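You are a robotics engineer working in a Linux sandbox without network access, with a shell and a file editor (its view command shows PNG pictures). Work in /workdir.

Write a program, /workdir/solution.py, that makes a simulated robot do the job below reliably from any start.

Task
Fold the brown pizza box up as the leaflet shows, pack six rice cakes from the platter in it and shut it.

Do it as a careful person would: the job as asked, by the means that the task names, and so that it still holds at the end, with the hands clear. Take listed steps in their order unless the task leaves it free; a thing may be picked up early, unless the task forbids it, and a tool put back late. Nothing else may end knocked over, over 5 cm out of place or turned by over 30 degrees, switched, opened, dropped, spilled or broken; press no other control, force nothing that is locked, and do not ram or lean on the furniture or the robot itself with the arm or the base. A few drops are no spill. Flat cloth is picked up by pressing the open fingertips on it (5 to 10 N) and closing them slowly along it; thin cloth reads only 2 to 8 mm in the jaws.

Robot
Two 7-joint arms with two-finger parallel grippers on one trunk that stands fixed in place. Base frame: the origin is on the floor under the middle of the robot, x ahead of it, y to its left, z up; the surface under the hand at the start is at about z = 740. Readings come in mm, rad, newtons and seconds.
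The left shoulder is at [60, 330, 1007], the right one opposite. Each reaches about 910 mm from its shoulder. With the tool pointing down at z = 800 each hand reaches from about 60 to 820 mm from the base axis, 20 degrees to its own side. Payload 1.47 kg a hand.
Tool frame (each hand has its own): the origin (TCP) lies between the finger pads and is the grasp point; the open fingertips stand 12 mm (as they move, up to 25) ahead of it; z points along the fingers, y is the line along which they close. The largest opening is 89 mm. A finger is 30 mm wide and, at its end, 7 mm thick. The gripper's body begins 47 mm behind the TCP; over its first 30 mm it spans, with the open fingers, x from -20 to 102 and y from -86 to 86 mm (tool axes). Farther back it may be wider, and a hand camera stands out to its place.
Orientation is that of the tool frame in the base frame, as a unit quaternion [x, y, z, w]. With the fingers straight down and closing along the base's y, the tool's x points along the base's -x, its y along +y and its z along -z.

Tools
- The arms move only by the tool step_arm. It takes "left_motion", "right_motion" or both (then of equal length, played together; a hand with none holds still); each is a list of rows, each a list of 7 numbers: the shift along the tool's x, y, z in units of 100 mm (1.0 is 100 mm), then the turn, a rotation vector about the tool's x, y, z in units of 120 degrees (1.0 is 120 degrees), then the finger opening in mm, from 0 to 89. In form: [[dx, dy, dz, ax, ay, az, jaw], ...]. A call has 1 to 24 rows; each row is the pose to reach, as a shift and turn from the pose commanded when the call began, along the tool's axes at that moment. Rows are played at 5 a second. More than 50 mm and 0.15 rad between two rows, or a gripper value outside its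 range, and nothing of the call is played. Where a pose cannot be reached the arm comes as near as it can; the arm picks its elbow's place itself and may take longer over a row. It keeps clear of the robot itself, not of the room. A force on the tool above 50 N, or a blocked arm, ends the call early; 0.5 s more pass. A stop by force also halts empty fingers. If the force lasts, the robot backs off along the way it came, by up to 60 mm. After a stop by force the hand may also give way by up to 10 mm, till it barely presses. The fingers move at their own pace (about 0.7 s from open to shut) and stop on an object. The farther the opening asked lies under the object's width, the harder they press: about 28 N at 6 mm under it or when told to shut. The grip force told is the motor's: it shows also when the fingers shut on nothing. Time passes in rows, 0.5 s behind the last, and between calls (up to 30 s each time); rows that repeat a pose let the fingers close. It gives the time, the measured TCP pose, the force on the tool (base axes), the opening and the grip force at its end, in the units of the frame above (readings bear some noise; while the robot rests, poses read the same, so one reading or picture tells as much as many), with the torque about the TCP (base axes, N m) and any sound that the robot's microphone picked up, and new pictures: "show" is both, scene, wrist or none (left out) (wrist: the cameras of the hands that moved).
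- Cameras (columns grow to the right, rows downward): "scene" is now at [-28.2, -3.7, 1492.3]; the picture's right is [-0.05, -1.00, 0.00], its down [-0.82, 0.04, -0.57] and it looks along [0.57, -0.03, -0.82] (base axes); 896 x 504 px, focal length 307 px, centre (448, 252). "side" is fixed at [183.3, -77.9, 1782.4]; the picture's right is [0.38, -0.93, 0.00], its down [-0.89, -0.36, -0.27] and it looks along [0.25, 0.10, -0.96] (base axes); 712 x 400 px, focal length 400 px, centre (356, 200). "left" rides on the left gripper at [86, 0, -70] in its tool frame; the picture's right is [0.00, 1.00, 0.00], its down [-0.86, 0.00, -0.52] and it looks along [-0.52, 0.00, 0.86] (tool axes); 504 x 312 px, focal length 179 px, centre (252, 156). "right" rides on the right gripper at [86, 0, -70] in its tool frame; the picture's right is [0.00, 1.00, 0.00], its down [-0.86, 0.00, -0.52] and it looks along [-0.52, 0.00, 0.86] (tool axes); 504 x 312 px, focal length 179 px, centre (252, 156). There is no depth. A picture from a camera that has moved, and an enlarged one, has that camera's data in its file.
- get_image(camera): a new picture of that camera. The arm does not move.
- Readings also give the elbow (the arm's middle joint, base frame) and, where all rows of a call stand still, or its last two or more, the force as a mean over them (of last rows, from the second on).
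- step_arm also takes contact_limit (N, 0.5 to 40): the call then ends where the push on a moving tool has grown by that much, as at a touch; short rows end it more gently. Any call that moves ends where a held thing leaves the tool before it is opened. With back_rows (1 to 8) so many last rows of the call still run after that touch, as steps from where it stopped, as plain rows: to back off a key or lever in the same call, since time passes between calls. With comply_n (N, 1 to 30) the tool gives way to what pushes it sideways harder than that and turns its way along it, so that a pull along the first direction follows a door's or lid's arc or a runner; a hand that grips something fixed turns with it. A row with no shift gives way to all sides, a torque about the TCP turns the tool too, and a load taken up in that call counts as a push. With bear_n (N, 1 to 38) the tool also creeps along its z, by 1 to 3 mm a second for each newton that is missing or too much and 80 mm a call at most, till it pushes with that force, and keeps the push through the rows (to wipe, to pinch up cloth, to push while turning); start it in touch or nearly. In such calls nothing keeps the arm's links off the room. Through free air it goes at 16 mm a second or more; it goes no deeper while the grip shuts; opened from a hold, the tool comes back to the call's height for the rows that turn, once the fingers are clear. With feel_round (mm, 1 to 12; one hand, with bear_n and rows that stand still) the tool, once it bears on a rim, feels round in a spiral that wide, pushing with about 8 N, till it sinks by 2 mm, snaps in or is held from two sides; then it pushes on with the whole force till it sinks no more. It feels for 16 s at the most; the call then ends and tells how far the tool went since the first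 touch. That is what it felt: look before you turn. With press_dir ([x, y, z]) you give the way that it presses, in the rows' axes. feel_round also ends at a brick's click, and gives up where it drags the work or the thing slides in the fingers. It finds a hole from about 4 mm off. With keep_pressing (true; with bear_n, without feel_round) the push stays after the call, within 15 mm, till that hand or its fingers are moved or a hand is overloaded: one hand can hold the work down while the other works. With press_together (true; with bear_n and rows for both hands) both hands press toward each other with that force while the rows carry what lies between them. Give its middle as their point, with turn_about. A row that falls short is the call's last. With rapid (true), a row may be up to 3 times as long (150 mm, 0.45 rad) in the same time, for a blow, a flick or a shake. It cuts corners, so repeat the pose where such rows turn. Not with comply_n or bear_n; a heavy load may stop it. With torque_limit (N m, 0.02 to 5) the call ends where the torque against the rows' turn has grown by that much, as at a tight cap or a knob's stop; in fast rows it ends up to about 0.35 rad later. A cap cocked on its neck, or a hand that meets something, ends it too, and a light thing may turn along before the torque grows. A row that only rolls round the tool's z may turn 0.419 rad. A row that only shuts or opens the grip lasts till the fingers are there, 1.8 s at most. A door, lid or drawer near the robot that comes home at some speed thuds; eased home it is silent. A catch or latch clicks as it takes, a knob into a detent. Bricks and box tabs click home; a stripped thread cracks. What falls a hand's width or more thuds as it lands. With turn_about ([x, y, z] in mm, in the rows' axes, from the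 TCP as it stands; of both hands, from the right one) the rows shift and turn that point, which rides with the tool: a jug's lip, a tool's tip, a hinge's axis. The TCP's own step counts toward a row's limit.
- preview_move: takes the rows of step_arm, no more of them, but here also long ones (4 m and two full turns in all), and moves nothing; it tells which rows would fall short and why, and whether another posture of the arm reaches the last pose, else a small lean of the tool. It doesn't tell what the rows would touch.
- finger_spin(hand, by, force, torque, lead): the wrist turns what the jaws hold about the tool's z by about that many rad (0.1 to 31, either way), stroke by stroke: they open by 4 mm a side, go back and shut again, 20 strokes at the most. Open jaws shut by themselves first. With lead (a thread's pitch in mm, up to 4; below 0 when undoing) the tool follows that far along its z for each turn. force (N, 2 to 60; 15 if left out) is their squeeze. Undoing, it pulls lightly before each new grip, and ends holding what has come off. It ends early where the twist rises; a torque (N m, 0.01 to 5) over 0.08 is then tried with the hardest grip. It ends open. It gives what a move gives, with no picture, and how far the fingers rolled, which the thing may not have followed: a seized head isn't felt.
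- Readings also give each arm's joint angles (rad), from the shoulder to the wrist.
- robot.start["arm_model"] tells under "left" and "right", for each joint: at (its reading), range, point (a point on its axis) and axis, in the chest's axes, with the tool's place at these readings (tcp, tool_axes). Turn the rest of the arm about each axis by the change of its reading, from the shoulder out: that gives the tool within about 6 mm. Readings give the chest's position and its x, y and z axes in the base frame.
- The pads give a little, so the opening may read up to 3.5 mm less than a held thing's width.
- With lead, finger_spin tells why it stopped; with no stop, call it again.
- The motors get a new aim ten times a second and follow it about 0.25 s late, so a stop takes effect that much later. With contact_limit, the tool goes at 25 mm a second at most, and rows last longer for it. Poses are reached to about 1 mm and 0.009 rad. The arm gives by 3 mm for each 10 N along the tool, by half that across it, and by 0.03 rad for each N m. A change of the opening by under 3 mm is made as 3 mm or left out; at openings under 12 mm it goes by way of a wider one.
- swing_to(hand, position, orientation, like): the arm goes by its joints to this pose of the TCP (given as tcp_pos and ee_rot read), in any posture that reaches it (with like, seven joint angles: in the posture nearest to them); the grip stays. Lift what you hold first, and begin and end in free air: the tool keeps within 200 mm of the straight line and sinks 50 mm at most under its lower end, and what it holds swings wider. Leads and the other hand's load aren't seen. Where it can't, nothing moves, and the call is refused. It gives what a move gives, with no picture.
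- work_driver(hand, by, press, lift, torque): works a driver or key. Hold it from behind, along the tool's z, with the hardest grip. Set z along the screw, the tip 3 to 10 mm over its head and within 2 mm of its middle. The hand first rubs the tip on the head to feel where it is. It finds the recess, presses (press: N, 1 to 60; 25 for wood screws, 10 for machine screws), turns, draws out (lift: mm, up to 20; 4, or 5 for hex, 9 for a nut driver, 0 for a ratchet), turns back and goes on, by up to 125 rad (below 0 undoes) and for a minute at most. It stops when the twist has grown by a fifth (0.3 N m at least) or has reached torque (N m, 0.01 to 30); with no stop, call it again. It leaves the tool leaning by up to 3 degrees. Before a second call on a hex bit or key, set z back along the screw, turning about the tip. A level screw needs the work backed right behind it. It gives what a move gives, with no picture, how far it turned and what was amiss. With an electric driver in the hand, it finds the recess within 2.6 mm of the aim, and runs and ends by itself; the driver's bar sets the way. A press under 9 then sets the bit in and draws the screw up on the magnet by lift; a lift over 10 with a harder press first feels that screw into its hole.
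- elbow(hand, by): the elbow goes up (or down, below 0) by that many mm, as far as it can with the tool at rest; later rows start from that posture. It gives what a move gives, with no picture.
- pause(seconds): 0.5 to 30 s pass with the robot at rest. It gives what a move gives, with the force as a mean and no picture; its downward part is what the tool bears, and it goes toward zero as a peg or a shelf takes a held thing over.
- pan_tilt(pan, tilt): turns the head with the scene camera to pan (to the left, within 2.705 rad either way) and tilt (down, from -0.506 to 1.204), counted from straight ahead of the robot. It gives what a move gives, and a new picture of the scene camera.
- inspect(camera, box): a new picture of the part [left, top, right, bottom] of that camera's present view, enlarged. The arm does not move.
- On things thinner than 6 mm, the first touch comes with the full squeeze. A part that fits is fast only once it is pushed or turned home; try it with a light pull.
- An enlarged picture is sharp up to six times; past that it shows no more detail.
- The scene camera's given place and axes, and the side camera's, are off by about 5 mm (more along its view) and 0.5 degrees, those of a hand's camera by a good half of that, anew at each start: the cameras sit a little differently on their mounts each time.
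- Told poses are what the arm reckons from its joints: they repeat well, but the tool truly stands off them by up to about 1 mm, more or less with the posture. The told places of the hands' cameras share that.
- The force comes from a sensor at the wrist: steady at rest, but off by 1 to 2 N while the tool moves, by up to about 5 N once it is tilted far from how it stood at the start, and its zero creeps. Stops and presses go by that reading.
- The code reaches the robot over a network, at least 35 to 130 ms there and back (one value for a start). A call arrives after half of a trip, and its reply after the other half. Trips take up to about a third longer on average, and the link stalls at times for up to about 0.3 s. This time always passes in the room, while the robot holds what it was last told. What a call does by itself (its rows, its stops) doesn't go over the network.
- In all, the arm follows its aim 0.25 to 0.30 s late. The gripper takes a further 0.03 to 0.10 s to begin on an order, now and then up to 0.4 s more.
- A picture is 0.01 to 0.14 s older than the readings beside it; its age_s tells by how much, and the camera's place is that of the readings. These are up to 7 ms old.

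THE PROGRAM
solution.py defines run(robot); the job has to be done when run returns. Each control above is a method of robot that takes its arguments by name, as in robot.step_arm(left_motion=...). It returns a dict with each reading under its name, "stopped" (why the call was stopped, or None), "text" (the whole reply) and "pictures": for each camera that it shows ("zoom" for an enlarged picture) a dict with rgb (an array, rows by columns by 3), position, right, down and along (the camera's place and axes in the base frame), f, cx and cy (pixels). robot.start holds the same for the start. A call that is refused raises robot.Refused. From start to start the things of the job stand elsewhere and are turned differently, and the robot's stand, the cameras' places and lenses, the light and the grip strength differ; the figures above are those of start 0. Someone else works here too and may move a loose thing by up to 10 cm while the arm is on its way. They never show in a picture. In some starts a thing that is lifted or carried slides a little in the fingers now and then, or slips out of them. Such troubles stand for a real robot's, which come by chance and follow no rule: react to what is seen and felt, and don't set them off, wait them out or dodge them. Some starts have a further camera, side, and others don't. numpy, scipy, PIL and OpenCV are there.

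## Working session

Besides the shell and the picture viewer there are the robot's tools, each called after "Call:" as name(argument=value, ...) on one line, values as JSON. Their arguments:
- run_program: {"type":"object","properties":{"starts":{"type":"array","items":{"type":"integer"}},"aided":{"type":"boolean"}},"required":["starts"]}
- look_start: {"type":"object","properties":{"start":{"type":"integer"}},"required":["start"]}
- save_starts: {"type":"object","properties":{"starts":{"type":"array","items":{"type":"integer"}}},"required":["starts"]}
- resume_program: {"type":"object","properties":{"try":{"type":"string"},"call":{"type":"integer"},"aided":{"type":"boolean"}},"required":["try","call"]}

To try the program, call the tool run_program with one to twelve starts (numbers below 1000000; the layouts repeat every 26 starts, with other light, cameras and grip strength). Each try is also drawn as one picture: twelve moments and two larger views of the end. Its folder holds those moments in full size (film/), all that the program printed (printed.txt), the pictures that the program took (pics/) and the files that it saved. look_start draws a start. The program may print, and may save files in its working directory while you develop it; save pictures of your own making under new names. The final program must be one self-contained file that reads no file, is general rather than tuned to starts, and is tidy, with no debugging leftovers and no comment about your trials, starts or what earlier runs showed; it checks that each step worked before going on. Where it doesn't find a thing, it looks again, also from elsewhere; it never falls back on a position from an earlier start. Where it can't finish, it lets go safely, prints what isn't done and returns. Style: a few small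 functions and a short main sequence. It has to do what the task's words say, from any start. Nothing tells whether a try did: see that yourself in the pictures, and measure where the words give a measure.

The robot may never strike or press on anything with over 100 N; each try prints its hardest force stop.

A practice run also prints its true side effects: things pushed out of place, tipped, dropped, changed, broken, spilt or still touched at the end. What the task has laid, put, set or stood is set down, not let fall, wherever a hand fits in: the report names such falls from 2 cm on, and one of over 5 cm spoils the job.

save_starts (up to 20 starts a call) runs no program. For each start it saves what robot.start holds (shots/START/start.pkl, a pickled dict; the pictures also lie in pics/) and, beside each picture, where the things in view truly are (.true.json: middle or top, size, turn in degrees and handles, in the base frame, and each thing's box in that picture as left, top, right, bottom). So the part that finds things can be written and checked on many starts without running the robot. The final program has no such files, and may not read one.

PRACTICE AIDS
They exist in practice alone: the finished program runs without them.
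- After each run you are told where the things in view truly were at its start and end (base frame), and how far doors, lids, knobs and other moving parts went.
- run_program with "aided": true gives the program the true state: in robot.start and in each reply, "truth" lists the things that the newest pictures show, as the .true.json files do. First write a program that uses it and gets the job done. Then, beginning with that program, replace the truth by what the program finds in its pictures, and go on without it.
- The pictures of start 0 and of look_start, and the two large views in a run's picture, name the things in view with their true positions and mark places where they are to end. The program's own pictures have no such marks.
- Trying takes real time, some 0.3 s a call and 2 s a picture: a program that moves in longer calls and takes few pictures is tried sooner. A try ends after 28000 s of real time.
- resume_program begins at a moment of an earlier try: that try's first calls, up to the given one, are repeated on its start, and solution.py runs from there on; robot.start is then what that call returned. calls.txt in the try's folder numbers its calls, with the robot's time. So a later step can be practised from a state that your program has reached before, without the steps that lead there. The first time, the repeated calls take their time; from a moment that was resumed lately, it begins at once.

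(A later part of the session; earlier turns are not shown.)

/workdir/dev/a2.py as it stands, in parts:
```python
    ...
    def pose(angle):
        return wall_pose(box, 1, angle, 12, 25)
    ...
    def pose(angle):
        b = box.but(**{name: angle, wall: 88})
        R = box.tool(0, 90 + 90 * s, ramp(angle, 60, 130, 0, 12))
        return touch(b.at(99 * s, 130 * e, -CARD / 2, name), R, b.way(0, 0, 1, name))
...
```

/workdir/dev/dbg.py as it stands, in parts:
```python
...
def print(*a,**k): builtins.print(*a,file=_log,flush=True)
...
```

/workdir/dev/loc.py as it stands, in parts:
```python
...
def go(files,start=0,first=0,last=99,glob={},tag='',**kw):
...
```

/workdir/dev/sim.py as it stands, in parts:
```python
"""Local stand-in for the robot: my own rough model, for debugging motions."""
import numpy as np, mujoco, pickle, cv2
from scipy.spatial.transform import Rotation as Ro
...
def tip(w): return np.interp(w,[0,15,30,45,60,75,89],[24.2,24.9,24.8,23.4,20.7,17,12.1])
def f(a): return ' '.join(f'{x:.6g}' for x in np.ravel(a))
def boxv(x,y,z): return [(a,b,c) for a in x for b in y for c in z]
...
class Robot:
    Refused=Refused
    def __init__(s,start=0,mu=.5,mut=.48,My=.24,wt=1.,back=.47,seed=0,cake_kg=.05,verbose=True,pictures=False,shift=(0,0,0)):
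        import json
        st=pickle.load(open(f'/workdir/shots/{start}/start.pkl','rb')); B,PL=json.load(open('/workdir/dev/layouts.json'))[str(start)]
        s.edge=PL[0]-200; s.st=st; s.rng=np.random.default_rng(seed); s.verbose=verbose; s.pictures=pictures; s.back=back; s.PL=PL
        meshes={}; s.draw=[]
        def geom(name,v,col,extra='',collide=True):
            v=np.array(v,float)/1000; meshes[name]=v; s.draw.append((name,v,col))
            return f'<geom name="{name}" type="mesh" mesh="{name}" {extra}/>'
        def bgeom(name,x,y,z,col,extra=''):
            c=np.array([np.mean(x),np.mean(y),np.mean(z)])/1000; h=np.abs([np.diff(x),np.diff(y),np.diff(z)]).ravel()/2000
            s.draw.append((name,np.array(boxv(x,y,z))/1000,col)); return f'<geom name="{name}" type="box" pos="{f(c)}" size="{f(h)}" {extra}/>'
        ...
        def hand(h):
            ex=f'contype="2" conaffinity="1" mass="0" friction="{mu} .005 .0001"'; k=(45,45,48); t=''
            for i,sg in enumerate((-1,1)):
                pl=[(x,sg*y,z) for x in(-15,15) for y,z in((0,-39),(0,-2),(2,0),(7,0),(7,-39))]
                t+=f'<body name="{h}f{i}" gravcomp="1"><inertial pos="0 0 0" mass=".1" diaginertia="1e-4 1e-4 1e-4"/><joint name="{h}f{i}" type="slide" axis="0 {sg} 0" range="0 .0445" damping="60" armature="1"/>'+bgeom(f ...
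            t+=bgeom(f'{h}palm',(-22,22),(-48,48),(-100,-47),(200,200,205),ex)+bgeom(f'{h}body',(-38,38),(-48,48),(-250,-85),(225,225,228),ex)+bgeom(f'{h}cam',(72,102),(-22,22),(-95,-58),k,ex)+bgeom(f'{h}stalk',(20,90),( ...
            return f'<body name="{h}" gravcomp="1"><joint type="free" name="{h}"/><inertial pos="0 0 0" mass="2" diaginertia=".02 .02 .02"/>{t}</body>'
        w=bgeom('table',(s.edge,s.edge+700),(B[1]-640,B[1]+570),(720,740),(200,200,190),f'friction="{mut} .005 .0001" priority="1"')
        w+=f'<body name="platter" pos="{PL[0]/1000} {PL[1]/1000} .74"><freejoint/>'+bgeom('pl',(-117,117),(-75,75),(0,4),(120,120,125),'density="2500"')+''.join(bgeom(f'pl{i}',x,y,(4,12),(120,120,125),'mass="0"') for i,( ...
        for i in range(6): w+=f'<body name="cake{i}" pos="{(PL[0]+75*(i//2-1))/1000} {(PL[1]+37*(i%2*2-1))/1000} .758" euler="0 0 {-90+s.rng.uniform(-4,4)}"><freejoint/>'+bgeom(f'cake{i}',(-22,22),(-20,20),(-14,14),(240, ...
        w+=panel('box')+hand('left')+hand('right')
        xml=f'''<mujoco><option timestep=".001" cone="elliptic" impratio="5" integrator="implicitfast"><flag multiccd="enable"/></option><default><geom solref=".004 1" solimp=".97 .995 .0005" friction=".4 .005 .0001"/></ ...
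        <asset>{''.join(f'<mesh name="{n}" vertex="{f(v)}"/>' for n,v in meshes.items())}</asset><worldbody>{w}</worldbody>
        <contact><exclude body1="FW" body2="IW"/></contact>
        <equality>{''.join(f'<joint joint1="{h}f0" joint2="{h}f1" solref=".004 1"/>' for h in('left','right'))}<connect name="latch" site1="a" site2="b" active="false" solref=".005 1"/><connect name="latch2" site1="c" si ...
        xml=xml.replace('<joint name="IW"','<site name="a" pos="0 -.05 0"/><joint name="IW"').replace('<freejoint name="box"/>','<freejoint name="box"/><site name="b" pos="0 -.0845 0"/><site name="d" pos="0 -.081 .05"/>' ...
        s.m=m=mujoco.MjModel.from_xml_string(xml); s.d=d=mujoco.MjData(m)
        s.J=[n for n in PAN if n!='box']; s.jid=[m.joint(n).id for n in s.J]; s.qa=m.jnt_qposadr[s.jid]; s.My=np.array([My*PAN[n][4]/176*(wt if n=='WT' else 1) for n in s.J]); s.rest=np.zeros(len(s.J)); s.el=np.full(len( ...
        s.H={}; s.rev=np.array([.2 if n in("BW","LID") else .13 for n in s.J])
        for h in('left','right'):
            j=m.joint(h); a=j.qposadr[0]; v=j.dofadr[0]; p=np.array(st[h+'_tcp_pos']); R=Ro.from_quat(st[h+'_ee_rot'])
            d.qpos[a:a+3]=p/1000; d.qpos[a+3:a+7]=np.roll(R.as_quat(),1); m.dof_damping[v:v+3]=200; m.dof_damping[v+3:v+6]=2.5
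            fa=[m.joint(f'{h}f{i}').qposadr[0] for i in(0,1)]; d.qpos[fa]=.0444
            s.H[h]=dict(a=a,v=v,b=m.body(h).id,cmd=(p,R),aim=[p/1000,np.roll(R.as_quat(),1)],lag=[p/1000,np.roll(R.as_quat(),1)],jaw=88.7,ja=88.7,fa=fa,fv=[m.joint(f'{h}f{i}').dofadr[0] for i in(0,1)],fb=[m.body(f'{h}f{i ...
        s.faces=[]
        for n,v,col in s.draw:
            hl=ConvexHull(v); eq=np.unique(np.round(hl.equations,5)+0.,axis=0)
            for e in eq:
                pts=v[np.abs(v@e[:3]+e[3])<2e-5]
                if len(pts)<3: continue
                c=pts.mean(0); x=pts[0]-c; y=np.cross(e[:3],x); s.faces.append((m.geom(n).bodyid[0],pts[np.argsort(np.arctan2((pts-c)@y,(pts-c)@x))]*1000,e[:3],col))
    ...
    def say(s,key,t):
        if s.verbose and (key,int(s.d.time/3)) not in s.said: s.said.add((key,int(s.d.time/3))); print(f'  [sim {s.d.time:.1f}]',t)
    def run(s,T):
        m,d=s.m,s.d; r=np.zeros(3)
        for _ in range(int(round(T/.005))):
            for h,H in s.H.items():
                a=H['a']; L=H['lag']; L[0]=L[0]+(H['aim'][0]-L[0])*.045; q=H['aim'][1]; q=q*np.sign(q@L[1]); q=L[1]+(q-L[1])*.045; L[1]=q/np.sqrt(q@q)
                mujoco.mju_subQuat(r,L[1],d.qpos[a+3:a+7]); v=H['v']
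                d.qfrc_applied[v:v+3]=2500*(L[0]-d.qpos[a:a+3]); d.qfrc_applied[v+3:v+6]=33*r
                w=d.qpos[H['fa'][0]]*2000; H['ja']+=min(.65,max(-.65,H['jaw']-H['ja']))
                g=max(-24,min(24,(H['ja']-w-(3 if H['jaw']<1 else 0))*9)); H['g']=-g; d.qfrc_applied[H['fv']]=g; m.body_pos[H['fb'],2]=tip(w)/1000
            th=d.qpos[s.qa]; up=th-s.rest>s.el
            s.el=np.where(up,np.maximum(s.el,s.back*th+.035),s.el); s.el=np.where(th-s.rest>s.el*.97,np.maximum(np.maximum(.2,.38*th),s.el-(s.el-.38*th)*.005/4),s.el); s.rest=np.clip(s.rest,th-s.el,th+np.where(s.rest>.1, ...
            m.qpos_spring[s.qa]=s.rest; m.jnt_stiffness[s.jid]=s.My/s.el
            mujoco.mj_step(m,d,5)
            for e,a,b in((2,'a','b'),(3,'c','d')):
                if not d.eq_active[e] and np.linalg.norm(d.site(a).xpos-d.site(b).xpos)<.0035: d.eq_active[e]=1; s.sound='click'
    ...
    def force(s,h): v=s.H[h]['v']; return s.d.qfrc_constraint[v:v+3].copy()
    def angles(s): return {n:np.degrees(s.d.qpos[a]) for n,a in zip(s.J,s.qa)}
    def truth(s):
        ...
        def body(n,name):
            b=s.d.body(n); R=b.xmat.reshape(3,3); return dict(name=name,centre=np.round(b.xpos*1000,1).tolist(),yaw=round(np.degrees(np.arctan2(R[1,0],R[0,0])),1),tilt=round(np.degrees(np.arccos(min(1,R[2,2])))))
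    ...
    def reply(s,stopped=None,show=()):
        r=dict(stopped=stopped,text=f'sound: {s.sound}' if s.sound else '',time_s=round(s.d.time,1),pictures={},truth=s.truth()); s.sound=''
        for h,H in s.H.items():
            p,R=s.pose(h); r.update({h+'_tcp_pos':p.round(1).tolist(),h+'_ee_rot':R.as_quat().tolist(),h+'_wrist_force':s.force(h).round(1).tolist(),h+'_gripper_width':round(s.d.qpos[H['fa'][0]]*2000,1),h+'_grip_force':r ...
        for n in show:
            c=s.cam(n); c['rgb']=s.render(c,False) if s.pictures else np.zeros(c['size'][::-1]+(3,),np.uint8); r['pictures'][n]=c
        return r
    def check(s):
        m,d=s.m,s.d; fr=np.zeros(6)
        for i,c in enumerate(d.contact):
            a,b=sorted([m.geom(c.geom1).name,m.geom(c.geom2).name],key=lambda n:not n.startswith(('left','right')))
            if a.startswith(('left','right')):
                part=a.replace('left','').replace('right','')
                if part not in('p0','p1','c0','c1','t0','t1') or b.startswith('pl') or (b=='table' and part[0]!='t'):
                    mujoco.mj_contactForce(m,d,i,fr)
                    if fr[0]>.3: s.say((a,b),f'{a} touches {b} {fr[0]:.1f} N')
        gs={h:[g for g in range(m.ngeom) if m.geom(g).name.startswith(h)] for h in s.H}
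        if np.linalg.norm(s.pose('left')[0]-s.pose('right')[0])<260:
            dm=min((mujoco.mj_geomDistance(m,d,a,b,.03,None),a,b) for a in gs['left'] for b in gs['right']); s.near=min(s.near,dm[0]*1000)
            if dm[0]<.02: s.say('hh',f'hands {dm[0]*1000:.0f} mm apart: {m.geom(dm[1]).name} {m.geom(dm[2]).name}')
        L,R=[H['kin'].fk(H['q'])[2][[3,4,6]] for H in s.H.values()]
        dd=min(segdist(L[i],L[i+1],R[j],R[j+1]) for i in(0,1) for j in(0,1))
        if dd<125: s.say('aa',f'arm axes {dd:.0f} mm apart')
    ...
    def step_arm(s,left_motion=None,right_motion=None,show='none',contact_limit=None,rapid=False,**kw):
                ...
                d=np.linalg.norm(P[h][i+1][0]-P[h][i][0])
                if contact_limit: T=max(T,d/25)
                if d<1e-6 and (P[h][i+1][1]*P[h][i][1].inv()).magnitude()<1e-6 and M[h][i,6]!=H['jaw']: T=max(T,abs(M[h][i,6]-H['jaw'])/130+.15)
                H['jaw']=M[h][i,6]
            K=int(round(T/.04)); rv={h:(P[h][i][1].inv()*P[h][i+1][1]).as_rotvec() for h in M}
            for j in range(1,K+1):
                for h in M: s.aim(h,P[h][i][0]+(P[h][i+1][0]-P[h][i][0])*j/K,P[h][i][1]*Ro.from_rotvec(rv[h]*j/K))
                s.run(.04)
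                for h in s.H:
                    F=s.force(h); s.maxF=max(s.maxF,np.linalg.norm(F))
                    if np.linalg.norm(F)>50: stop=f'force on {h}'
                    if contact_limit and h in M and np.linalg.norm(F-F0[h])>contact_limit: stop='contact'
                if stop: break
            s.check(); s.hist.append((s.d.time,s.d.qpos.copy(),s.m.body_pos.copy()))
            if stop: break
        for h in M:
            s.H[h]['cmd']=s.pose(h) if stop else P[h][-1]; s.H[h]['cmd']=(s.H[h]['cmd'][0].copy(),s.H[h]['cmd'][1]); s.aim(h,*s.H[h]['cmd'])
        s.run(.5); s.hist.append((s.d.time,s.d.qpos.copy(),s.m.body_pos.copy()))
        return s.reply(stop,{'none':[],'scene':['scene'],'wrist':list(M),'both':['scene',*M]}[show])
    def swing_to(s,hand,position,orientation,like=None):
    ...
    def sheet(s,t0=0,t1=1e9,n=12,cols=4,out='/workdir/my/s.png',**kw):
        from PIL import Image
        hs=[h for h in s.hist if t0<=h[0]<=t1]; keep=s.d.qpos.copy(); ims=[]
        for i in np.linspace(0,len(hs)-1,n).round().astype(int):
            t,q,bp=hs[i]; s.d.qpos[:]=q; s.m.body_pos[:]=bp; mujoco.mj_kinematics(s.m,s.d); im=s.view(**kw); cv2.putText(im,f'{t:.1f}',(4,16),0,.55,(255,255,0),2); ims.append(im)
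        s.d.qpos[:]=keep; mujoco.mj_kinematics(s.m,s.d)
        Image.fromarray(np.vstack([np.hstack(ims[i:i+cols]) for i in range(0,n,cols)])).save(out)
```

View /workdir/my/s.png

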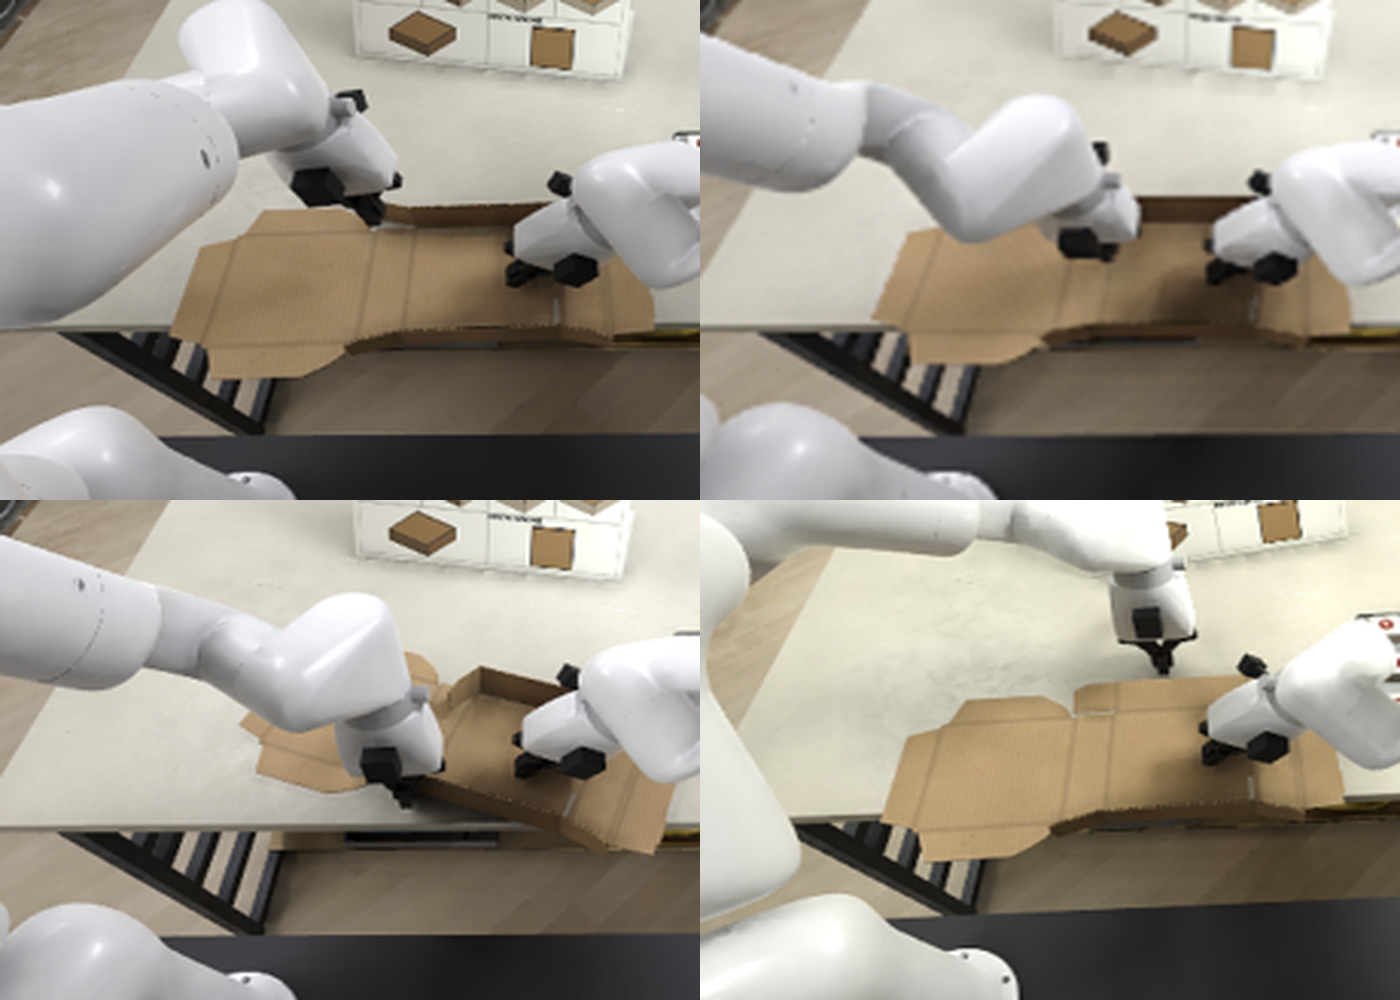

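```bash
cd /workdir && ls runs | tr '\n' ' '; echo; for r in 014 015 016 017; do for d in runs/$r*; do [ -f $d/log.txt ] && { echo "-- $d"; grep -n -i "ear\|E=[0-9][0-9][0-9]" $d/log.txt | cut -c1-170 | head -12; }; done; done 2>/dev/null | head -70; cat dev/loc.py dev/mc.py; grep -n "def fold_ear" -A22 dev/a1.py
```

```text
003_start0 004_start0 005_start0 006_start0 007_start0 008_start0 009_start0 010_start0 011_start0 012_start0 014_start0 014_start26 014_start52 015_start0 015_start12 015_start2 015_start26 016_start0 016_start2 017_start2 018_start2 019_start2 020_start0 020_start1 020_start16 020_start17 020_start2 020_start3 020_start4 020_start7 021_start1 022_start0 022_start1 022_start16 022_start17 022_start2 022_start3 022_start4 022_start7 
-- runs/014_start0
-- runs/014_start26
-- runs/014_start52
-- runs/015_start0
-- runs/015_start12
-- runs/015_start2
-- runs/015_start26
17:   at130 t=37.9: x=398 y=115 yaw=1.0 nFE=132 nS=60
20:   at165 t=43.5: x=398 y=115 yaw=1.0 nFE=172 nS=49
-- runs/016_start0
13:   == 2 fold_near_wall t=43.0: x=350 y=117 yaw=1.0 nS=91 nFE=-38 nBE=-38 fS=13
21:   ear max t=84.6: x=348 y=119 yaw=2.0 fBE=171 fS=89 nS=91 fFE=-12
22:   ear t=86.5: x=348 y=119 yaw=2.0 fBE=92 fS=77 nS=91 fFE=-12 nFE=-38
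23:   ear max t=92.2: x=359 y=114 yaw=-2.0 nBE=-30 nS=73 fS=77 fFE=-12
24:   ear t=94.0: x=359 y=114 yaw=-2.0 nBE=-30 nS=73 fS=77 fFE=-12 nFE=-38
25:   == 4 back_ears t=94.0: x=359 y=114 yaw=-2.0 nBE=-30 nS=73 fS=77 fFE=-12 nFE=-38
27:   ear max t=108.5: x=357 y=114 yaw=-2.0 fFE=154 fBE=91 fS=85 nBE=-30 nS=73
28:   ear t=110.2: x=357 y=114 yaw=-2.0 fBE=91 fFE=86 fS=75 nBE=-30 nS=73
29:   ear max t=116.1: x=364 y=117 yaw=1.0 nFE=-24 fBE=91 nS=82 fS=75 nBE=-30
30:   ear t=117.8: x=364 y=117 yaw=1.0 fBE=91 nFE=-24 nS=79 fS=75 nBE=-30
31:   == 5 front_ears t=117.8: x=364 y=117 yaw=1.0 fBE=91 nFE=-24 nS=79 fS=75 nBE=-30
-- runs/016_start2
16:   == 2 fold_near_wall t=63.5: x=505 y=115 yaw=1.0 nS=89 nFE=-20 nBE=-20 fS=13
24:   ear max t=94.0: x=502 y=118 yaw=2.0 fBE=172 fS=90 fFE=-11 nS=89 nFE=-20
25:   ear t=95.7: x=502 y=118 yaw=2.0 fBE=95 fS=77 nS=89 fFE=-11 nFE=-20
26:   ear max t=101.6: x=504 y=117 yaw=2.0 nBE=172 nS=88 fS=77 fFE=-11 nFE=-20
27:   ear t=103.3: x=504 y=117 yaw=2.0 nBE=94 nS=79 fS=77 fFE=-11 nFE=-20
28:   == 4 back_ears t=103.3: x=504 y=117 yaw=2.0 nBE=93 nS=79 fS=77 fFE=-11 nFE=-20
30:   ear max t=117.8: x=504 y=116 yaw=2.0 fFE=153 fBE=93 fS=88 nBE=92 nS=79
31:   ear t=119.5: x=504 y=116 yaw=2.0 fBE=93 fFE=85 nBE=92 fS=75 nS=79
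32:   ear max t=125.6: x=505 y=116 yaw=2.0 nFE=154 fBE=93 nBE=92 nS=87 fS=75
33:   ear t=127.3: x=505 y=116 yaw=2.0 fBE=93 nFE=86 nBE=92 nS=78 fS=75
34:   == 5 front_ears t=127.3: x=505 y=116 yaw=2.0 fBE=93 nFE=85 nBE=92 nS=78 fS=75
42:   half t=148.2: x=504 y=125 yaw=1.0 WT=15 IW=77 FW=92 fBE=93 nBE=92 nFE=100 fFE=112
-- runs/017_start2
7:   == 2 fold_near_wall t=47.1: x=517 y=114 yaw=2.0 nS=81 fS=12
12:   ear t=78.1: x=516 y=117 yaw=2.0 fBE=86 fS=84 nS=81 fFE=-4
13:   ear t=85.2: x=517 y=117 yaw=2.0 nBE=88 fS=84 nS=81 fFE=-4
14:   == 4 back_ears t=85.2: x=517 y=117 yaw=2.0 nBE=87 fS=84 nS=81 fFE=-4
16:   ear t=102.0: x=518 y=115 yaw=2.0 fFE=76 fBE=86 nBE=87 fS=84 nS=81
17:   ear t=108.9: x=520 y=116 yaw=2.0 nFE=76 fBE=86 nBE=87 nS=81 fS=84
18:   == 5 front_ears t=108.9: x=520 y=116 yaw=2.0 nFE=75 fBE=86 nBE=87 nS=81 fS=84
import sys,time,pickle,os; sys.path.insert(0,'/workdir/dev')
from sim import Robot
def go(files,start=0,first=0,last=99,glob={},tag='',**kw):
    src=''.join(open(f'/workdir/dev/{f}.py').read() for f in files.split()); G=dict(LOCAL=True,RANGE=(first,last),**glob); exec(compile(src,'sol','exec'),G)
    r=Robot(start,**kw); os.makedirs('/tmp/ck',exist_ok=True)
    r.keep=lambda i,aim: pickle.dump((r.save(),{h:tuple(a) for h,a in aim.items()}),open(f'/tmp/ck/{start}_{i}{tag}.pkl','wb'))
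    if first:
        S,aim=pickle.load(open(f'/tmp/ck/{start}_{first}{tag}.pkl','rb')); r.load(S); r.aims={h:G['Pose'](*a) for h,a in aim.items()}
    try: G['run'](r)
    except Exception:
        import traceback; traceback.print_exc()
    print('END',round(r.d.time,1),G['fmt'](G['truth'](r.reply())),'maxF',round(r.maxF,1),'near',round(r.near)); r.G=G; return r
import sys,io,contextlib
from loc import *
import numpy as np
files=sys.argv[1]; noise=float(sys.argv[2])
for st in sys.argv[3:]:
    st=int(st); buf=io.StringIO()
    with contextlib.redirect_stdout(buf),contextlib.redirect_stderr(buf):
        r=go(files,st,0,99,glob=dict(NOISE=noise,RNG=np.random.default_rng(st)),seed=st)
    t=buf.getvalue(); open(f'/tmp/mc_{st}.txt','w').write(t)
    print('#####',st); print('\n'.join(l[:170] for l in t.split('\n') if l.startswith(('END','SHORT','Runtime','sim.Ref','KeyE','Value','Index','Type','Name')) or ('[sim' in l and 'hands 0 mm' not in l))[:1500],flush=True)
92:def fold_ear(rig, box, hand, s, e):
93-    """s: near or far side, e: front or back."""
94-    def spot(inward, beyond, jaw, z=7):
95-        return tip_at(box.at(s * (86.5 - inward + jaw / 2), e * (88 + beyond), z), box.tool(90 * e), jaw)
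96-    way = [spot(-60, 48, 0), spot(-10, 53, 0), spot(15, 44, 0), spot(28, 28, 0), spot(32, 22, 20), spot(34, 17, 50), spot(35, 3, 50), spot(33, -2, 40), spot(30, -8, 33), spot(20, -18, 23)]
97-    way += [spot(8, -24, 10)] * 4 if e > 0 else [spot(19, -19, 22)] * 2
98-    rig.move(**{hand: over(rig, hand, way[0], 60)})
99-    rig.move(step=26, **{hand: way[1:] + [spot(24, -20, 28), spot(38, -16, 43), spot(38, -16, 43, 62)]})
100-
101-
102-def grip_pose(box, name, station, angle, reach, tilt, flip, jaw=0, offset=0):
103-    """Jaws on both faces of a panel that stands at `angle`, the tips `reach` from its crease."""
104-    b, panel = box.but(**{name: angle}), PANELS[name]
105-    normal, axis = b.way(0, 0, 1, name), b.way(*panel.axis, on=name)
106-    radial = np.cross(normal, axis)
107-    z = -turn(normal, tilt).apply(radial)
108-    R = Rotation.from_matrix(np.column_stack([np.cross(flip * normal, z), flip * normal, z]))
109-    point = b.at(*(panel.pivot + station * np.abs(panel.axis)), on=name) + reach * radial + offset * normal
110-    return Pose(point - 24.2 * z, R, jaw)
111-
112-
113-def crease_front(rig, box):
114-    def at(wall, top, jaw=7, offset=0):
```

```bash
cd /workdir/dev && cp sim.py sim_old.py && python3 - <<'E'
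s=open('sim.py').read()
a=s.index("            for i,sg in enumerate((-1,1)):\n                pl=")
b=s.index("            t+=bgeom(f'{h}palm'")
new='''            def bar(name,p,w,th):
                p=np.array(p,float); n=np.array([-p[1],p[0]])/np.linalg.norm(p)*th
                return geom(name,[(x,*(q+k*n)) for x in(-w,w) for q in(p*0,p) for k in(-1,1)],k,ex)
            ine='<inertial pos="0 0 0" mass=".02" diaginertia="1e-5 1e-5 1e-5"/>'; lim='solimplimit=".95 .99 .001" solreflimit=".005 1"'
            for i,sg in enumerate((-1,1)):
                v=lambda y,z: f'0 {sg*y/1000} {z/1000}'; ax=f'axis="{sg} 0 0"'
                t+=f'<body name="{h}d{i}" pos="{v(33.2,-85)}" gravcomp="1">{ine}<joint name="{h}f{i}" {ax} range="-.01 .9" armature=".005" damping=".25" {lim}/>'+bar(f'{h}k{i}',(sg*38,-3.8),9,7)+f'<body name="{h}u{i}" pos="{v(31.5,-3.8)}" gravcomp="1">{ine}<joint {ax} range="-1.57 0" armature=".001" damping=".003" {lim}/>'+bar(f'{h}o{i}',(sg*6.3,47.1),9,7)+f'<site name="{h}q{i}" pos="{v(6.3,47.1)}"/></body></body>'
                t+=f'<body name="{h}s{i}" pos="{v(15.2,-78.6)}" gravcomp="1">{ine}<joint {ax} range="-.3 .9" armature=".001" stiffness="{spring}" springref="2.62" damping=".003"/>'+bar(f'{h}l{i}',(sg*37.8,43.4),15,6)+f'<body name="{h}f{i}" pos="{v(37.8,43.4)}" gravcomp="1">{ine}<joint name="{h}w{i}" {ax} range="-.9 1.1" armature=".001" {lim}/><site name="{h}r{i}" pos="{v(18,-6.5)}"/>'+bgeom(f'{h}p{i}',(-15,15),(-sg*8.5,-sg*1.5),(8,45.2),k,ex)+bgeom(f'{h}t{i}',(-15,15),(-sg*6.5,-sg*1.5),(41,47.2),k,ex)+bgeom(f'{h}c{i}',(-8.5,8.5),(-sg*5.5,sg*4.5),(0,39),k,ex)+bar(f'{h}e{i}',(sg*22,-8),8,6)+'</body></body>'
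'''
s=s[:a]+new+s[b:]
s=s.replace("bgeom(f'{h}palm',(-22,22),(-48,48),(-100,-47)","bgeom(f'{h}palm',(-22,22),(-40,40),(-100,-55)")
s=s.replace("shift=(0,0,0)):","shift=(0,0,0),spring=.05,ear=1.,grip=16):").replace("s.PL=PL\n","s.PL=PL; s.grip=grip\n",1)
s=s.replace('''<connect name="latch" site1''','''<connect name="latch" site1''')
s=s.replace('''solref=".005 1"/></equality></mujoco>\'\'\'''','''solref=".005 1"/>{''.join(f'<connect site1="{h}q{i}" site2="{h}r{i}" solimp=".95 .99 .001" solref=".004 1"/>' for h in('left','right') for i in(0,1))}</equality></mujoco>\'\'\'''')
s=s.replace("*(wt if n=='WT' else 1)","*(wt if n=='WT' else ear if n.endswith('E') else 1)")
s=s.replace("d.qpos[fa]=.0444","pass")
s=s.replace("w=d.qpos[H['fa'][0]]*2000; H['ja']","w=width(d.qpos[H['fa'][0]]); H['ja']")
s=s.replace("g=max(-24,min(24,(H['ja']-w-(3 if H['jaw']<1 else 0))*9)); H['g']=-g; d.qfrc_applied[H['fv']]=g; m.body_pos[H['fb'],2]=tip(w)/1000","g=max(-s.grip,min(s.grip,(H['ja']-w-(3 if H['jaw']<1 else 0))*6)); H['g']=-g; d.qfrc_applied[H['fv']]=-g*.055-.11")
s=s.replace("round(s.d.qpos[H['fa'][0]]*2000,1)","round(width(s.d.qpos[H['fa'][0]]),1)")
s=s.replace("def f(a):","def width(q): return 2*(6.7+57.55*math.cos(.8543+q))\ndef f(a):").replace("import numpy as np, mujoco","import math, numpy as np, mujoco")
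s=s.replace("    def angles(s):","    def curl(s,h): return [round(np.degrees(s.d.joint(f'{h}w{i}').qpos[0]+s.d.qpos[s.m.jnt_qposadr[s.m.body(f'{h}s{i}').jntadr[0]]])) for i in(0,1)]\n    def angles(s):")
s=s.replace("        s.run(.5); s.hist.append((s.d.time,s.d.qpos.copy(),s.m.body_pos.copy()))\n        return s.reply(stop","        s.run(.5); s.hist.append((s.d.time,s.d.qpos.copy(),s.m.body_pos.copy()))\n        return s.reply(stop")
s=s.replace("        gs={h:[g","        for h in s.H:\n            if max(s.curl(h))>8: s.say('curl'+h,f'{h} fingers curl {s.curl(h)}')\n        gs={h:[g")
open('sim.py','w').write(s)
E
rm -rf /tmp/ck; time python3 -c "
from loc import *
r=go('lib1 dbg a2 main1',17,0,10)
r.sheet(r.d.time-22,r.d.time-6,8,4,az=180,el=8,dist=600,at=r.d.body('box').xpos*1000+[0,-60,60],size=(400,330))
" 2>&1 | cut -c1-170 | grep -v "^ *File\|^    "
```

```text
   == 0 survey t=5.6: x=550 y=66 yaw=0.0
   == 1 pull t=13.0: x=402 y=68 yaw=-0.5
press left [-0.  -0.9 18.2]
   == 2 start_far_wall t=26.8: x=403 y=68 yaw=-0.2 fS=7
SHORT/STOP ['left'] force on left [array([ 0.1, -1.3, 24.1])] 
Traceback (most recent call last):
RuntimeError: force on left
END 30.1 x=403 y=68 yaw=-0.2 fS=7 maxF 50.5 near 30
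real	0m7.806s
user	0m7.640s
sys	0m0.159s
```

```bash
cd /workdir/dev && python3 -c "
from loc import *
r=go('lib1 dbg a2 main1',17,3,4)
print(r.pose('left'),r.H['left']['cmd'][0],r.curl('left'),r.reply()['left_gripper_width'])
r.sheet(0,99,8,4,az=0,el=8,dist=500,at=r.d.body('box').xpos*1000+[0,40,60],size=(400,330))
" 2>&1 | cut -c1-170 | grep -v "^ *File\|^    "
```

```text
SHORT/STOP ['left'] force on left [array([ 0.1, -1.3, 24.1])] 
Traceback (most recent call last):
RuntimeError: force on left
END 30.2 x=403 y=68 yaw=-0.2 fS=7 maxF 50.5 near 30
(array([402.8, 104.4, 780.1]), Rotation.from_matrix(array([[ 1. , -0. , -0. ],
```

View /workdir/my/s.png

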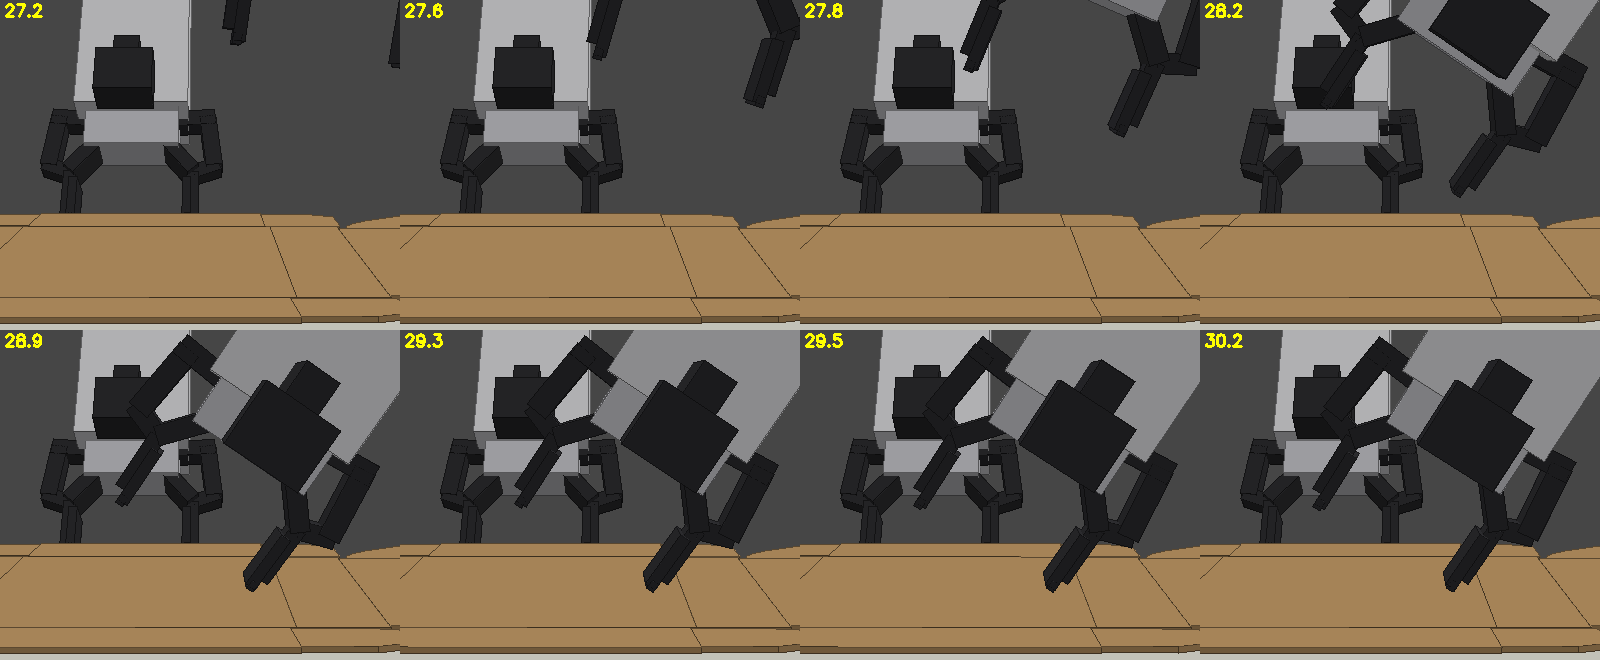

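```bash
cd /workdir/dev && sed -i 's/range="-.01 .9"/range="-.5 51"/; s/range="-1.57 0"/range="-90 0"/; s/range="-.3 .9"/range="-17 51"/; s/springref="2.62"/springref="150"/; s/range="-.9 1.1"/range="-52 63"/' sim.py && rm -rf /tmp/ck; time python3 -c "
from loc import *
r=go('lib1 dbg a2 main1',17,0,10)
r.sheet(r.d.time-22,r.d.time-6,8,4,az=180,el=8,dist=600,at=r.d.body('box').xpos*1000+[0,-60,60],size=(400,330))
" 2>&1 | cut -c1-170 | grep -v "^ *File\|^    "
```

```text
   == 0 survey t=5.6: x=550 y=66 yaw=0.0
   == 1 pull t=13.0: x=402 y=68 yaw=-0.5
press left [ 0.   3.8 21. ]
  [sim 16.6] left fingers curl [9, 3]
  [sim 18.0] left fingers curl [9, 3]
  [sim 21.2] left fingers curl [10, 1]
   == 2 start_far_wall t=26.8: x=405 y=66 yaw=-0.3 fS=19
  [sim 29.7] left fingers curl [12, 0]
  [sim 30.4] left fingers curl [13, 0]
press left [ 0.   4.  25.7]
   pressed t=30.9: x=405 y=66 yaw=-0.3 fS=19
  [sim 33.1] left fingers curl [14, 0]
   held t=43.0: x=409 y=66 yaw=0.3 nS=137 fS=19 nFE=-8 nBE=-8
max r t=43.0 e=[-6.6 -0.3  8.7] F=[-16.6  -0.8  21.7] w=-3.2 g=0 
  [sim 43.3] left fingers curl [14, 0]
  [sim 45.5] left fingers curl [14, 0]
   == 3 fold_near_wall t=47.0: x=409 y=66 yaw=0.4 nS=82 fS=19
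  [sim 52.2] right fingers curl [0, 13]
press right [ 0.  -3.5 25.9]
   pressed t=53.5: x=409 y=66 yaw=0.3 nS=82 fS=19
  [sim 54.0] right fingers curl [0, 14]
  [sim 57.2] right fingers curl [0, 14]
   held t=65.9: x=406 y=66 yaw=0.7 nS=82 fS=139 fFE=-10 fBE=-10
max l t=65.9 e=[ 7.3  0.3 10.3] F=[18.4  0.6 25.6] w=-3.2 g=0 
  [sim 66.2] right fingers curl [0, 14]
  [sim 69.2] right fingers curl [0, 14]
   == 4 fold_far_wall t=69.7: x=406 y=66 yaw=0.8 nS=82 fS=83
  [sim 72.2] right fingers curl [0, 14]
  [sim 75.2] right fingers curl [0, 14]
  [sim 78.1] right fingers curl [0, 14]
  [sim 81.1] right fingers curl [0, 14]
  [sim 84.1] right fingers curl [0, 14]
  [sim 87.2] right fingers curl [0, 14]
   == 5 back_ears t=88.1: x=406 y=66 yaw=0.8 nS=82 fS=83 nBE=91 fBE=92
   shifted t=96.4: x=401 y=66 yaw=0.4 nS=82 fS=83 nBE=91 fBE=92
  [sim 100.9] left fingers curl [12, 0]
press left [-0.   3.3 24. ]
   held t=102.1: x=401 y=66 yaw=0.4 nS=82 fS=83 nBE=91 fBE=92
  [sim 102.5] left fingers curl [14, 0]
  [sim 105.0] left fingers curl [14, 0]
  [sim 108.0] left fingers curl [14, 0]
  [sim 111.1] left fingers curl [14, 0]
  [sim 114.1] left fingers curl [14, 0]
  [sim 117.1] left fingers curl [14, 0]
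  [sim 120.0] left fingers curl [14, 0]
   == 6 front_ears t=120.5: x=401 y=66 yaw=0.4 nS=82 fS=83 nFE=92 fFE=92 nBE=91 fBE=92
  [sim 123.0] left fingers curl [14, 0]
  [sim 125.6] right fingers curl [9, 0]
   raised t=126.3: x=407 y=66 yaw=3.6 nS=82 fS=83 nFE=92 fFE=92 nBE=91 fBE=92 FW=87 WT=5 IW=4
  [sim 126.7] left fingers curl [14, 0]
  [sim 126.7] right fingers curl [9, 0]
  [sim 129.0] left fingers curl [14, 0]
   == 7 raise_front t=129.9: x=407 y=66 yaw=3.7 nS=82 fS=83 nFE=92 fFE=92 nBE=91 fBE=92 FW=42
  [sim 132.2] left fingers curl [14, 0]
  [sim 135.1] left fingers curl [14, 0]
  [sim 135.1] right fingers curl [0, 9]
   max t=137.4: x=406 y=66 yaw=3.7 nS=82 fS=83 nFE=92 fFE=92 nBE=91 fBE=92 FW=29 WT=84 IW=11
max r t=137.4 e=[-0.1  0.3  2.9] F=[-0.2  1.6  6.6] w=7.7 g=4.3 
  [sim 138.1] left fingers curl [14, 0]
  [sim 138.1] right fingers curl [0, 10]
   == 8 crease_front t=140.3: x=406 y=66 yaw=3.7 nS=82 fS=83 nFE=92 fFE=92 nBE=91 fBE=92 FW=36 WT=43
  [sim 141.1] left fingers curl [14, 0]
   roll t=144.3: x=406 y=66 yaw=3.7 nS=82 fS=83 nFE=92 fFE=92 nBE=91 fBE=92 FW=73 WT=62 IW=5
roll r t=144.3 e=[ 0.1 -1.1  0.6] F=[ 0.2 -2.5  1.3] w=54.9 g=0 
  [sim 144.7] left fingers curl [14, 0]
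  [sim 144.7] right fingers curl [32, 0]
   roll t=145.8: x=406 y=66 yaw=3.6 nS=82 fS=83 nFE=92 fFE=92 nBE=91 fBE=92 FW=74 WT=58 IW=4
roll r t=145.8 e=[ 0.1 -2.   2.9] F=[ 0.3 -4.8  7.1] w=45.0 g=6.3 
   roll t=147.0: x=406 y=66 yaw=3.6 nS=85 fS=85 nFE=93 fFE=93 nBE=91 fBE=92 FW=75 WT=83 IW=13
roll r t=147.0 e=[ 0.2 -3.5  5. ] F=[ 0.5 -8.6 11.7] w=48.2 g=16 
  [sim 147.3] left fingers curl [14, 0]
  [sim 147.3] right fingers curl [55, 17]
   roll t=148.0: x=406 y=66 yaw=3.6 nS=88 fS=88 nFE=87 fFE=87 nBE=91 fBE=92 FW=65 WT=73 IW=40
roll r t=148.0 e=[-0.1  0.6  0.8] F=[-0.2  2.3  1.7] w=44.8 g=16 
  [sim 148.6] righte0 touches IW 0.9 N
click r t=149.1 e=[ 0.3 -6.2  4. ] F=[  0.9 -15.4  10. ] w=2.9 g=16 
   squeezed t=149.1: x=406 y=67 yaw=3.6 nS=85 fS=84 nFE=100 fFE=100 nBE=91 fBE=92 FW=92 WT=66 IW=25
slide r t=150.2 e=[ 0.3 -6.2  9.3] F=[  0.9 -15.5  23.1] w=1.8 g=16 
   slid t=150.2: x=406 y=67 yaw=3.6 nS=85 fS=85 nFE=101 fFE=101 nBE=91 fBE=92 FW=91 WT=71 IW=22
  [sim 150.5] right fingers curl [69, 31]
  [sim 151.3] righte0 touches IW 0.3 N
  [sim 151.3] hands 0 mm apart: leftt1 righto0
  [sim 153.1] right fingers curl [70, 33]
  [sim 153.1] hands -12 mm apart: leftcam rightbody
  [sim 153.5] left fingers curl [9, 0]
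top l t=154.0 e=[ 1.6 -1.3  4.6] F=[ 4.  -3.2 11.5] w=-3.7 g=0 
   top t=154.0: x=406 y=72 yaw=3.6 nS=87 fS=87 nFE=96 fFE=96 nBE=91 fBE=92 FW=91 WT=81 IW=21
  [sim 154.5] righte0 touches IW 2.7 N
   == 9 roll_front t=155.2: x=412 y=81 yaw=-0.7 nS=87 fS=86 nFE=101 fFE=98 nBE=91 fBE=92 FW=88 WT=72 IW=28
END 155.3 x=412 y=81 yaw=-0.7 nS=87 fS=86 nFE=101 fFE=98 nBE=91 fBE=92 FW=88 WT=72 IW=28 maxF 42.3 near -12
real	0m31.981s
user	0m32.089s
sys	0m0.084s
```

```bash
cd /workdir/dev && python3 - <<'E'
s=open('sim.py').read()
s=s.replace("(8,45.2),k,ex)","(8,44.4),k,ex.replace('contype=\"2\" conaffinity=\"1\"','contype=\"6\" conaffinity=\"5\"'))").replace("(41,47.2),k,ex)","(41,46.4),k,ex)")
s=s.replace("if a.startswith(('left','right')):\n","if a.startswith(('left','right')) and not (b[:4]==a[:4]):\n")
s=s.replace("if max(s.curl(h))>8","if max(s.curl(h))>10")
open('sim.py','w').write(s)
E
rm -rf /tmp/ck; for e in 1 2.5; do python3 -c "
from loc import *
r=go('lib1 dbg a2 main1',17,0,7,ear=$e,tag='' if $e==1 else 'x')
" 2>&1 | cut -c1-170 | grep -v "^ *File\|^    " > /tmp/o$e & done; wait; cat /tmp/o1; tail -n +12 /tmp/o2.5
```

```text
   == 0 survey t=5.6: x=550 y=66 yaw=0.0
   == 1 pull t=13.0: x=402 y=67 yaw=-0.4
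press left [ 0.1  0.2 23.5]
   == 2 start_far_wall t=26.8: x=405 y=66 yaw=-0.1 fS=19
press left [-0.   0.9 27.5]
   pressed t=30.2: x=405 y=66 yaw=-0.1 fS=19
  [sim 33.7] hands 20 mm apart: leftk1 rightcam
   held t=42.2: x=409 y=66 yaw=0.5 nS=136 fS=19 nFE=-7 nBE=-8
max r t=42.2 e=[-6.4 -0.3  8.5] F=[-16.1  -0.7  21.3] w=-0.3 g=16 
  [sim 42.5] hands 20 mm apart: leftk1 rightcam
   == 3 fold_near_wall t=46.2: x=409 y=66 yaw=0.5 nS=82 fS=19
press right [ 0.  -1.  27.4]
   pressed t=51.8: x=409 y=66 yaw=0.5 nS=82 fS=19
   held t=64.2: x=405 y=66 yaw=0.9 nS=82 fS=138 fFE=-10 fBE=-10
max l t=64.2 e=[ 7.1  0.2 10.1] F=[17.9  0.6 25.1] w=-0.3 g=16 
   == 4 fold_far_wall t=68.0: x=405 y=66 yaw=1.0 nS=82 fS=83
   == 5 back_ears t=86.4: x=405 y=66 yaw=1.0 nS=82 fS=83 nBE=91 fBE=91
   shifted t=94.6: x=401 y=66 yaw=0.5 nS=82 fS=83 nBE=91 fBE=91
press left [-0.   0.8 25.2]
   held t=99.6: x=401 y=66 yaw=0.5 nS=82 fS=83 nBE=91 fBE=91
   == 6 front_ears t=118.0: x=401 y=66 yaw=0.5 nS=82 fS=83 nFE=91 fFE=91 nBE=91 fBE=91
END 118.1 x=401 y=66 yaw=0.5 nS=82 fS=83 nFE=91 fFE=91 nBE=91 fBE=91 maxF 40.8 near 20
press right [ 0.  -0.8 27.5]
   pressed t=51.8: x=409 y=67 yaw=0.5 nS=82 fS=19
   held t=64.2: x=405 y=66 yaw=0.9 nS=82 fS=137 fFE=-6 fBE=-6
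max l t=64.2 e=[ 7.5  0.2 10.3] F=[18.8  0.6 25.7] w=-0.3 g=16 
   == 4 fold_far_wall t=68.0: x=405 y=66 yaw=1.0 nS=82 fS=83
   == 5 back_ears t=86.4: x=405 y=66 yaw=1.1 nS=77 fS=77 nBE=91 fBE=91
   shifted t=94.6: x=405 y=66 yaw=0.9 nS=77 fS=77 nBE=91 fBE=91
press left [-0.   0.8 25.2]
   held t=99.6: x=405 y=66 yaw=0.9 nS=77 fS=77 nBE=91 fBE=91
  [sim 107.3] righte0 touches fFE 5.0 N
   == 6 front_ears t=118.0: x=405 y=67 yaw=0.9 nS=73 fS=73 nFE=90 fFE=89 nBE=91 fBE=91
END 118.1 x=405 y=67 yaw=0.9 nS=73 fS=73 nFE=90 fFE=89 nBE=91 fBE=91 maxF 46.3 near 20
```

```bash
cd /workdir/dev && (sed 's/from sim import/from sim_old import/' loc.py > /tmp/loc_old.py; cd /tmp; python3 -c "
from loc_old import *
r=go('lib1 dbg a2 main1',17,0,4,tag='old')
" 2>&1 | tail -4 ) & for e in 4; do python3 -c "
from loc import *
r=go('lib1 dbg a2 main1',1,0,7,ear=$e,tag='x')
" 2>&1 | cut -c1-170 | grep -v "^ *File\|^    " > /tmp/o$e & done; wait; tail -n +7 /tmp/o4
```

```text
   held t=42.2: x=409 y=67 yaw=0.4 nS=136 fS=19 nFE=-7 nBE=-8
max r t=42.2 e=[-6.2 -0.2  8.2] F=[-15.5  -0.7  20.6] w=-1.0 g=17.8 
   == 3 fold_near_wall t=46.2: x=409 y=67 yaw=0.5 nS=82 fS=19
END 46.3 x=409 y=67 yaw=0.5 nS=82 fS=19 maxF 43.7 near 24
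```

```bash
cd /workdir/dev && cat /tmp/o4;  python3 -c "
from loc import *
r=go('lib1 dbg a2 main1',17,3,4)
import mujoco,numpy as np
t,q,bp=min(r.hist,key=lambda h:abs(h[0]-36))
for t,q,bp in r.hist:
    if 34<t<36.5:
        r.d.qpos[:]=q; mujoco.mj_forward(r.m,r.d); print(round(t,1),{k:round(v) for k,v in r.angles().items() if k in('nS','nFE','FW','BW')},sorted({(r.m.geom(c.geom1).name,r.m.geom(c.geom2).name) for c in r.d.contact if 'table' not in (r.m.geom(c.geom1).name,r.m.geom(c.geom2).name) and not r.m.geom(c.geom1).name.startswith(('pl','cake','left'))}))
" 2>&1 | cut -c1-250 | tail -9
```

```text
Traceback (most recent call last):
ModuleNotFoundError: No module named 'loc'
max r t=42.2 e=[-6.4 -0.3  8.5] F=[-16.   -0.7  21.3] w=-0.3 g=16 
  [sim 42.6] hands 20 mm apart: leftk1 rightcam
   == 3 fold_near_wall t=46.2: x=409 y=66 yaw=0.5 nS=82 fS=19
END 46.3 x=409 y=66 yaw=0.5 nS=82 fS=19 maxF 27.9 near 20
34.2 {'nS': 118, 'nFE': 0, 'FW': 0, 'BW': 0} [('box', 'leftt0'), ('nS', 'rightt0'), ('nS', 'rightt1'), ('rightp0', 'rightp1')]
34.4 {'nS': 127, 'nFE': 0, 'FW': 0, 'BW': 0} [('BW', 'nBE'), ('FW', 'nFE'), ('box', 'leftt0'), ('box', 'nBE'), ('box', 'nFE'), ('nS', 'rightt0'), ('nS', 'rightt1'), ('rightp0', 'rightp1')]
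34.6 {'nS': 133, 'nFE': -4, 'FW': 0, 'BW': 0} [('BW', 'nBE'), ('FW', 'nFE'), ('box', 'leftt0'), ('box', 'nBE'), ('box', 'nFE'), ('nS', 'rightt0'), ('nS', 'rightt1'), ('rightp0', 'rightp1')]
34.8 {'nS': 136, 'nFE': -6, 'FW': 0, 'BW': 0} [('BW', 'nBE'), ('FW', 'nFE'), ('box', 'leftt0'), ('box', 'nBE'), ('box', 'nFE'), ('nS', 'rightt0'), ('nS', 'rightt1'), ('rightp0', 'rightp1')]
35.3 {'nS': 138, 'nFE': -9, 'FW': 0, 'BW': 0} [('BW', 'nBE'), ('FW', 'nFE'), ('box', 'leftt0'), ('box', 'nBE'), ('box', 'nFE'), ('nS', 'rightt0'), ('nS', 'rightt1'), ('rightp0', 'rightp1')]
```

```bash
cd /workdir/dev; for e in "4,mut=.48" "4,mut=.35"; do python3 -c "
from loc import *
r=go('lib1 dbg a2 main1',1,0,7,ear=$e,tag='x')
" 2>&1 | cut -c1-170 | grep -v "^ *File\|^    " > /tmp/o$e & done; wait; tail -n 9 /tmp/o4,*
```

```text
==> /tmp/o4,mut=.35 <==
   == 4 fold_far_wall t=68.1: x=455 y=116 yaw=2.1 nS=81 fS=82
  [sim 73.2] lefte1 touches fBE 3.5 N
   == 5 back_ears t=86.5: x=442 y=69 yaw=1.8 nS=81 fS=82 fBE=46
press left [-0.   0.8 25.3]
   held t=91.7: x=442 y=69 yaw=1.8 nS=81 fS=82 fBE=46
  [sim 107.8] righte0 touches nFE 3.0 N
  [sim 108.0] righte0 touches nFE 9.2 N
   == 6 front_ears t=110.1: x=439 y=79 yaw=1.3 nS=55 fS=13 nFE=80 fFE=60 fBE=46
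END 110.2 x=439 y=79 yaw=1.3 nS=55 fS=13 nFE=80 fFE=60 fBE=46 maxF 43.7 near 0

==> /tmp/o4,mut=.48 <==
   held t=64.3: x=455 y=116 yaw=1.0 nS=81 fS=137 fFE=-5 fBE=-5
max l t=64.3 e=[ 7.7  0.2 10.5] F=[19.3  0.6 26.1] w=-0.3 g=16 
   == 4 fold_far_wall t=68.1: x=455 y=116 yaw=1.0 nS=81 fS=82
   == 5 back_ears t=86.5: x=452 y=112 yaw=3.6 nS=81 fS=8 nBE=86 fBE=53
   shifted t=95.0: x=450 y=113 yaw=2.1 nS=81 fS=8 nBE=86 fBE=53
press left [-0.   0.9 25.2]
   held t=100.0: x=450 y=113 yaw=2.1 nS=81 fS=8 nBE=86 fBE=53
   == 6 front_ears t=118.4: x=454 y=116 yaw=4.6 nS=10 fS=8 nFE=58 nBE=86 fBE=53
END 118.5 x=454 y=116 yaw=4.6 nS=10 fS=8 nFE=58 nBE=86 fBE=53 maxF 44.5 near 20
```

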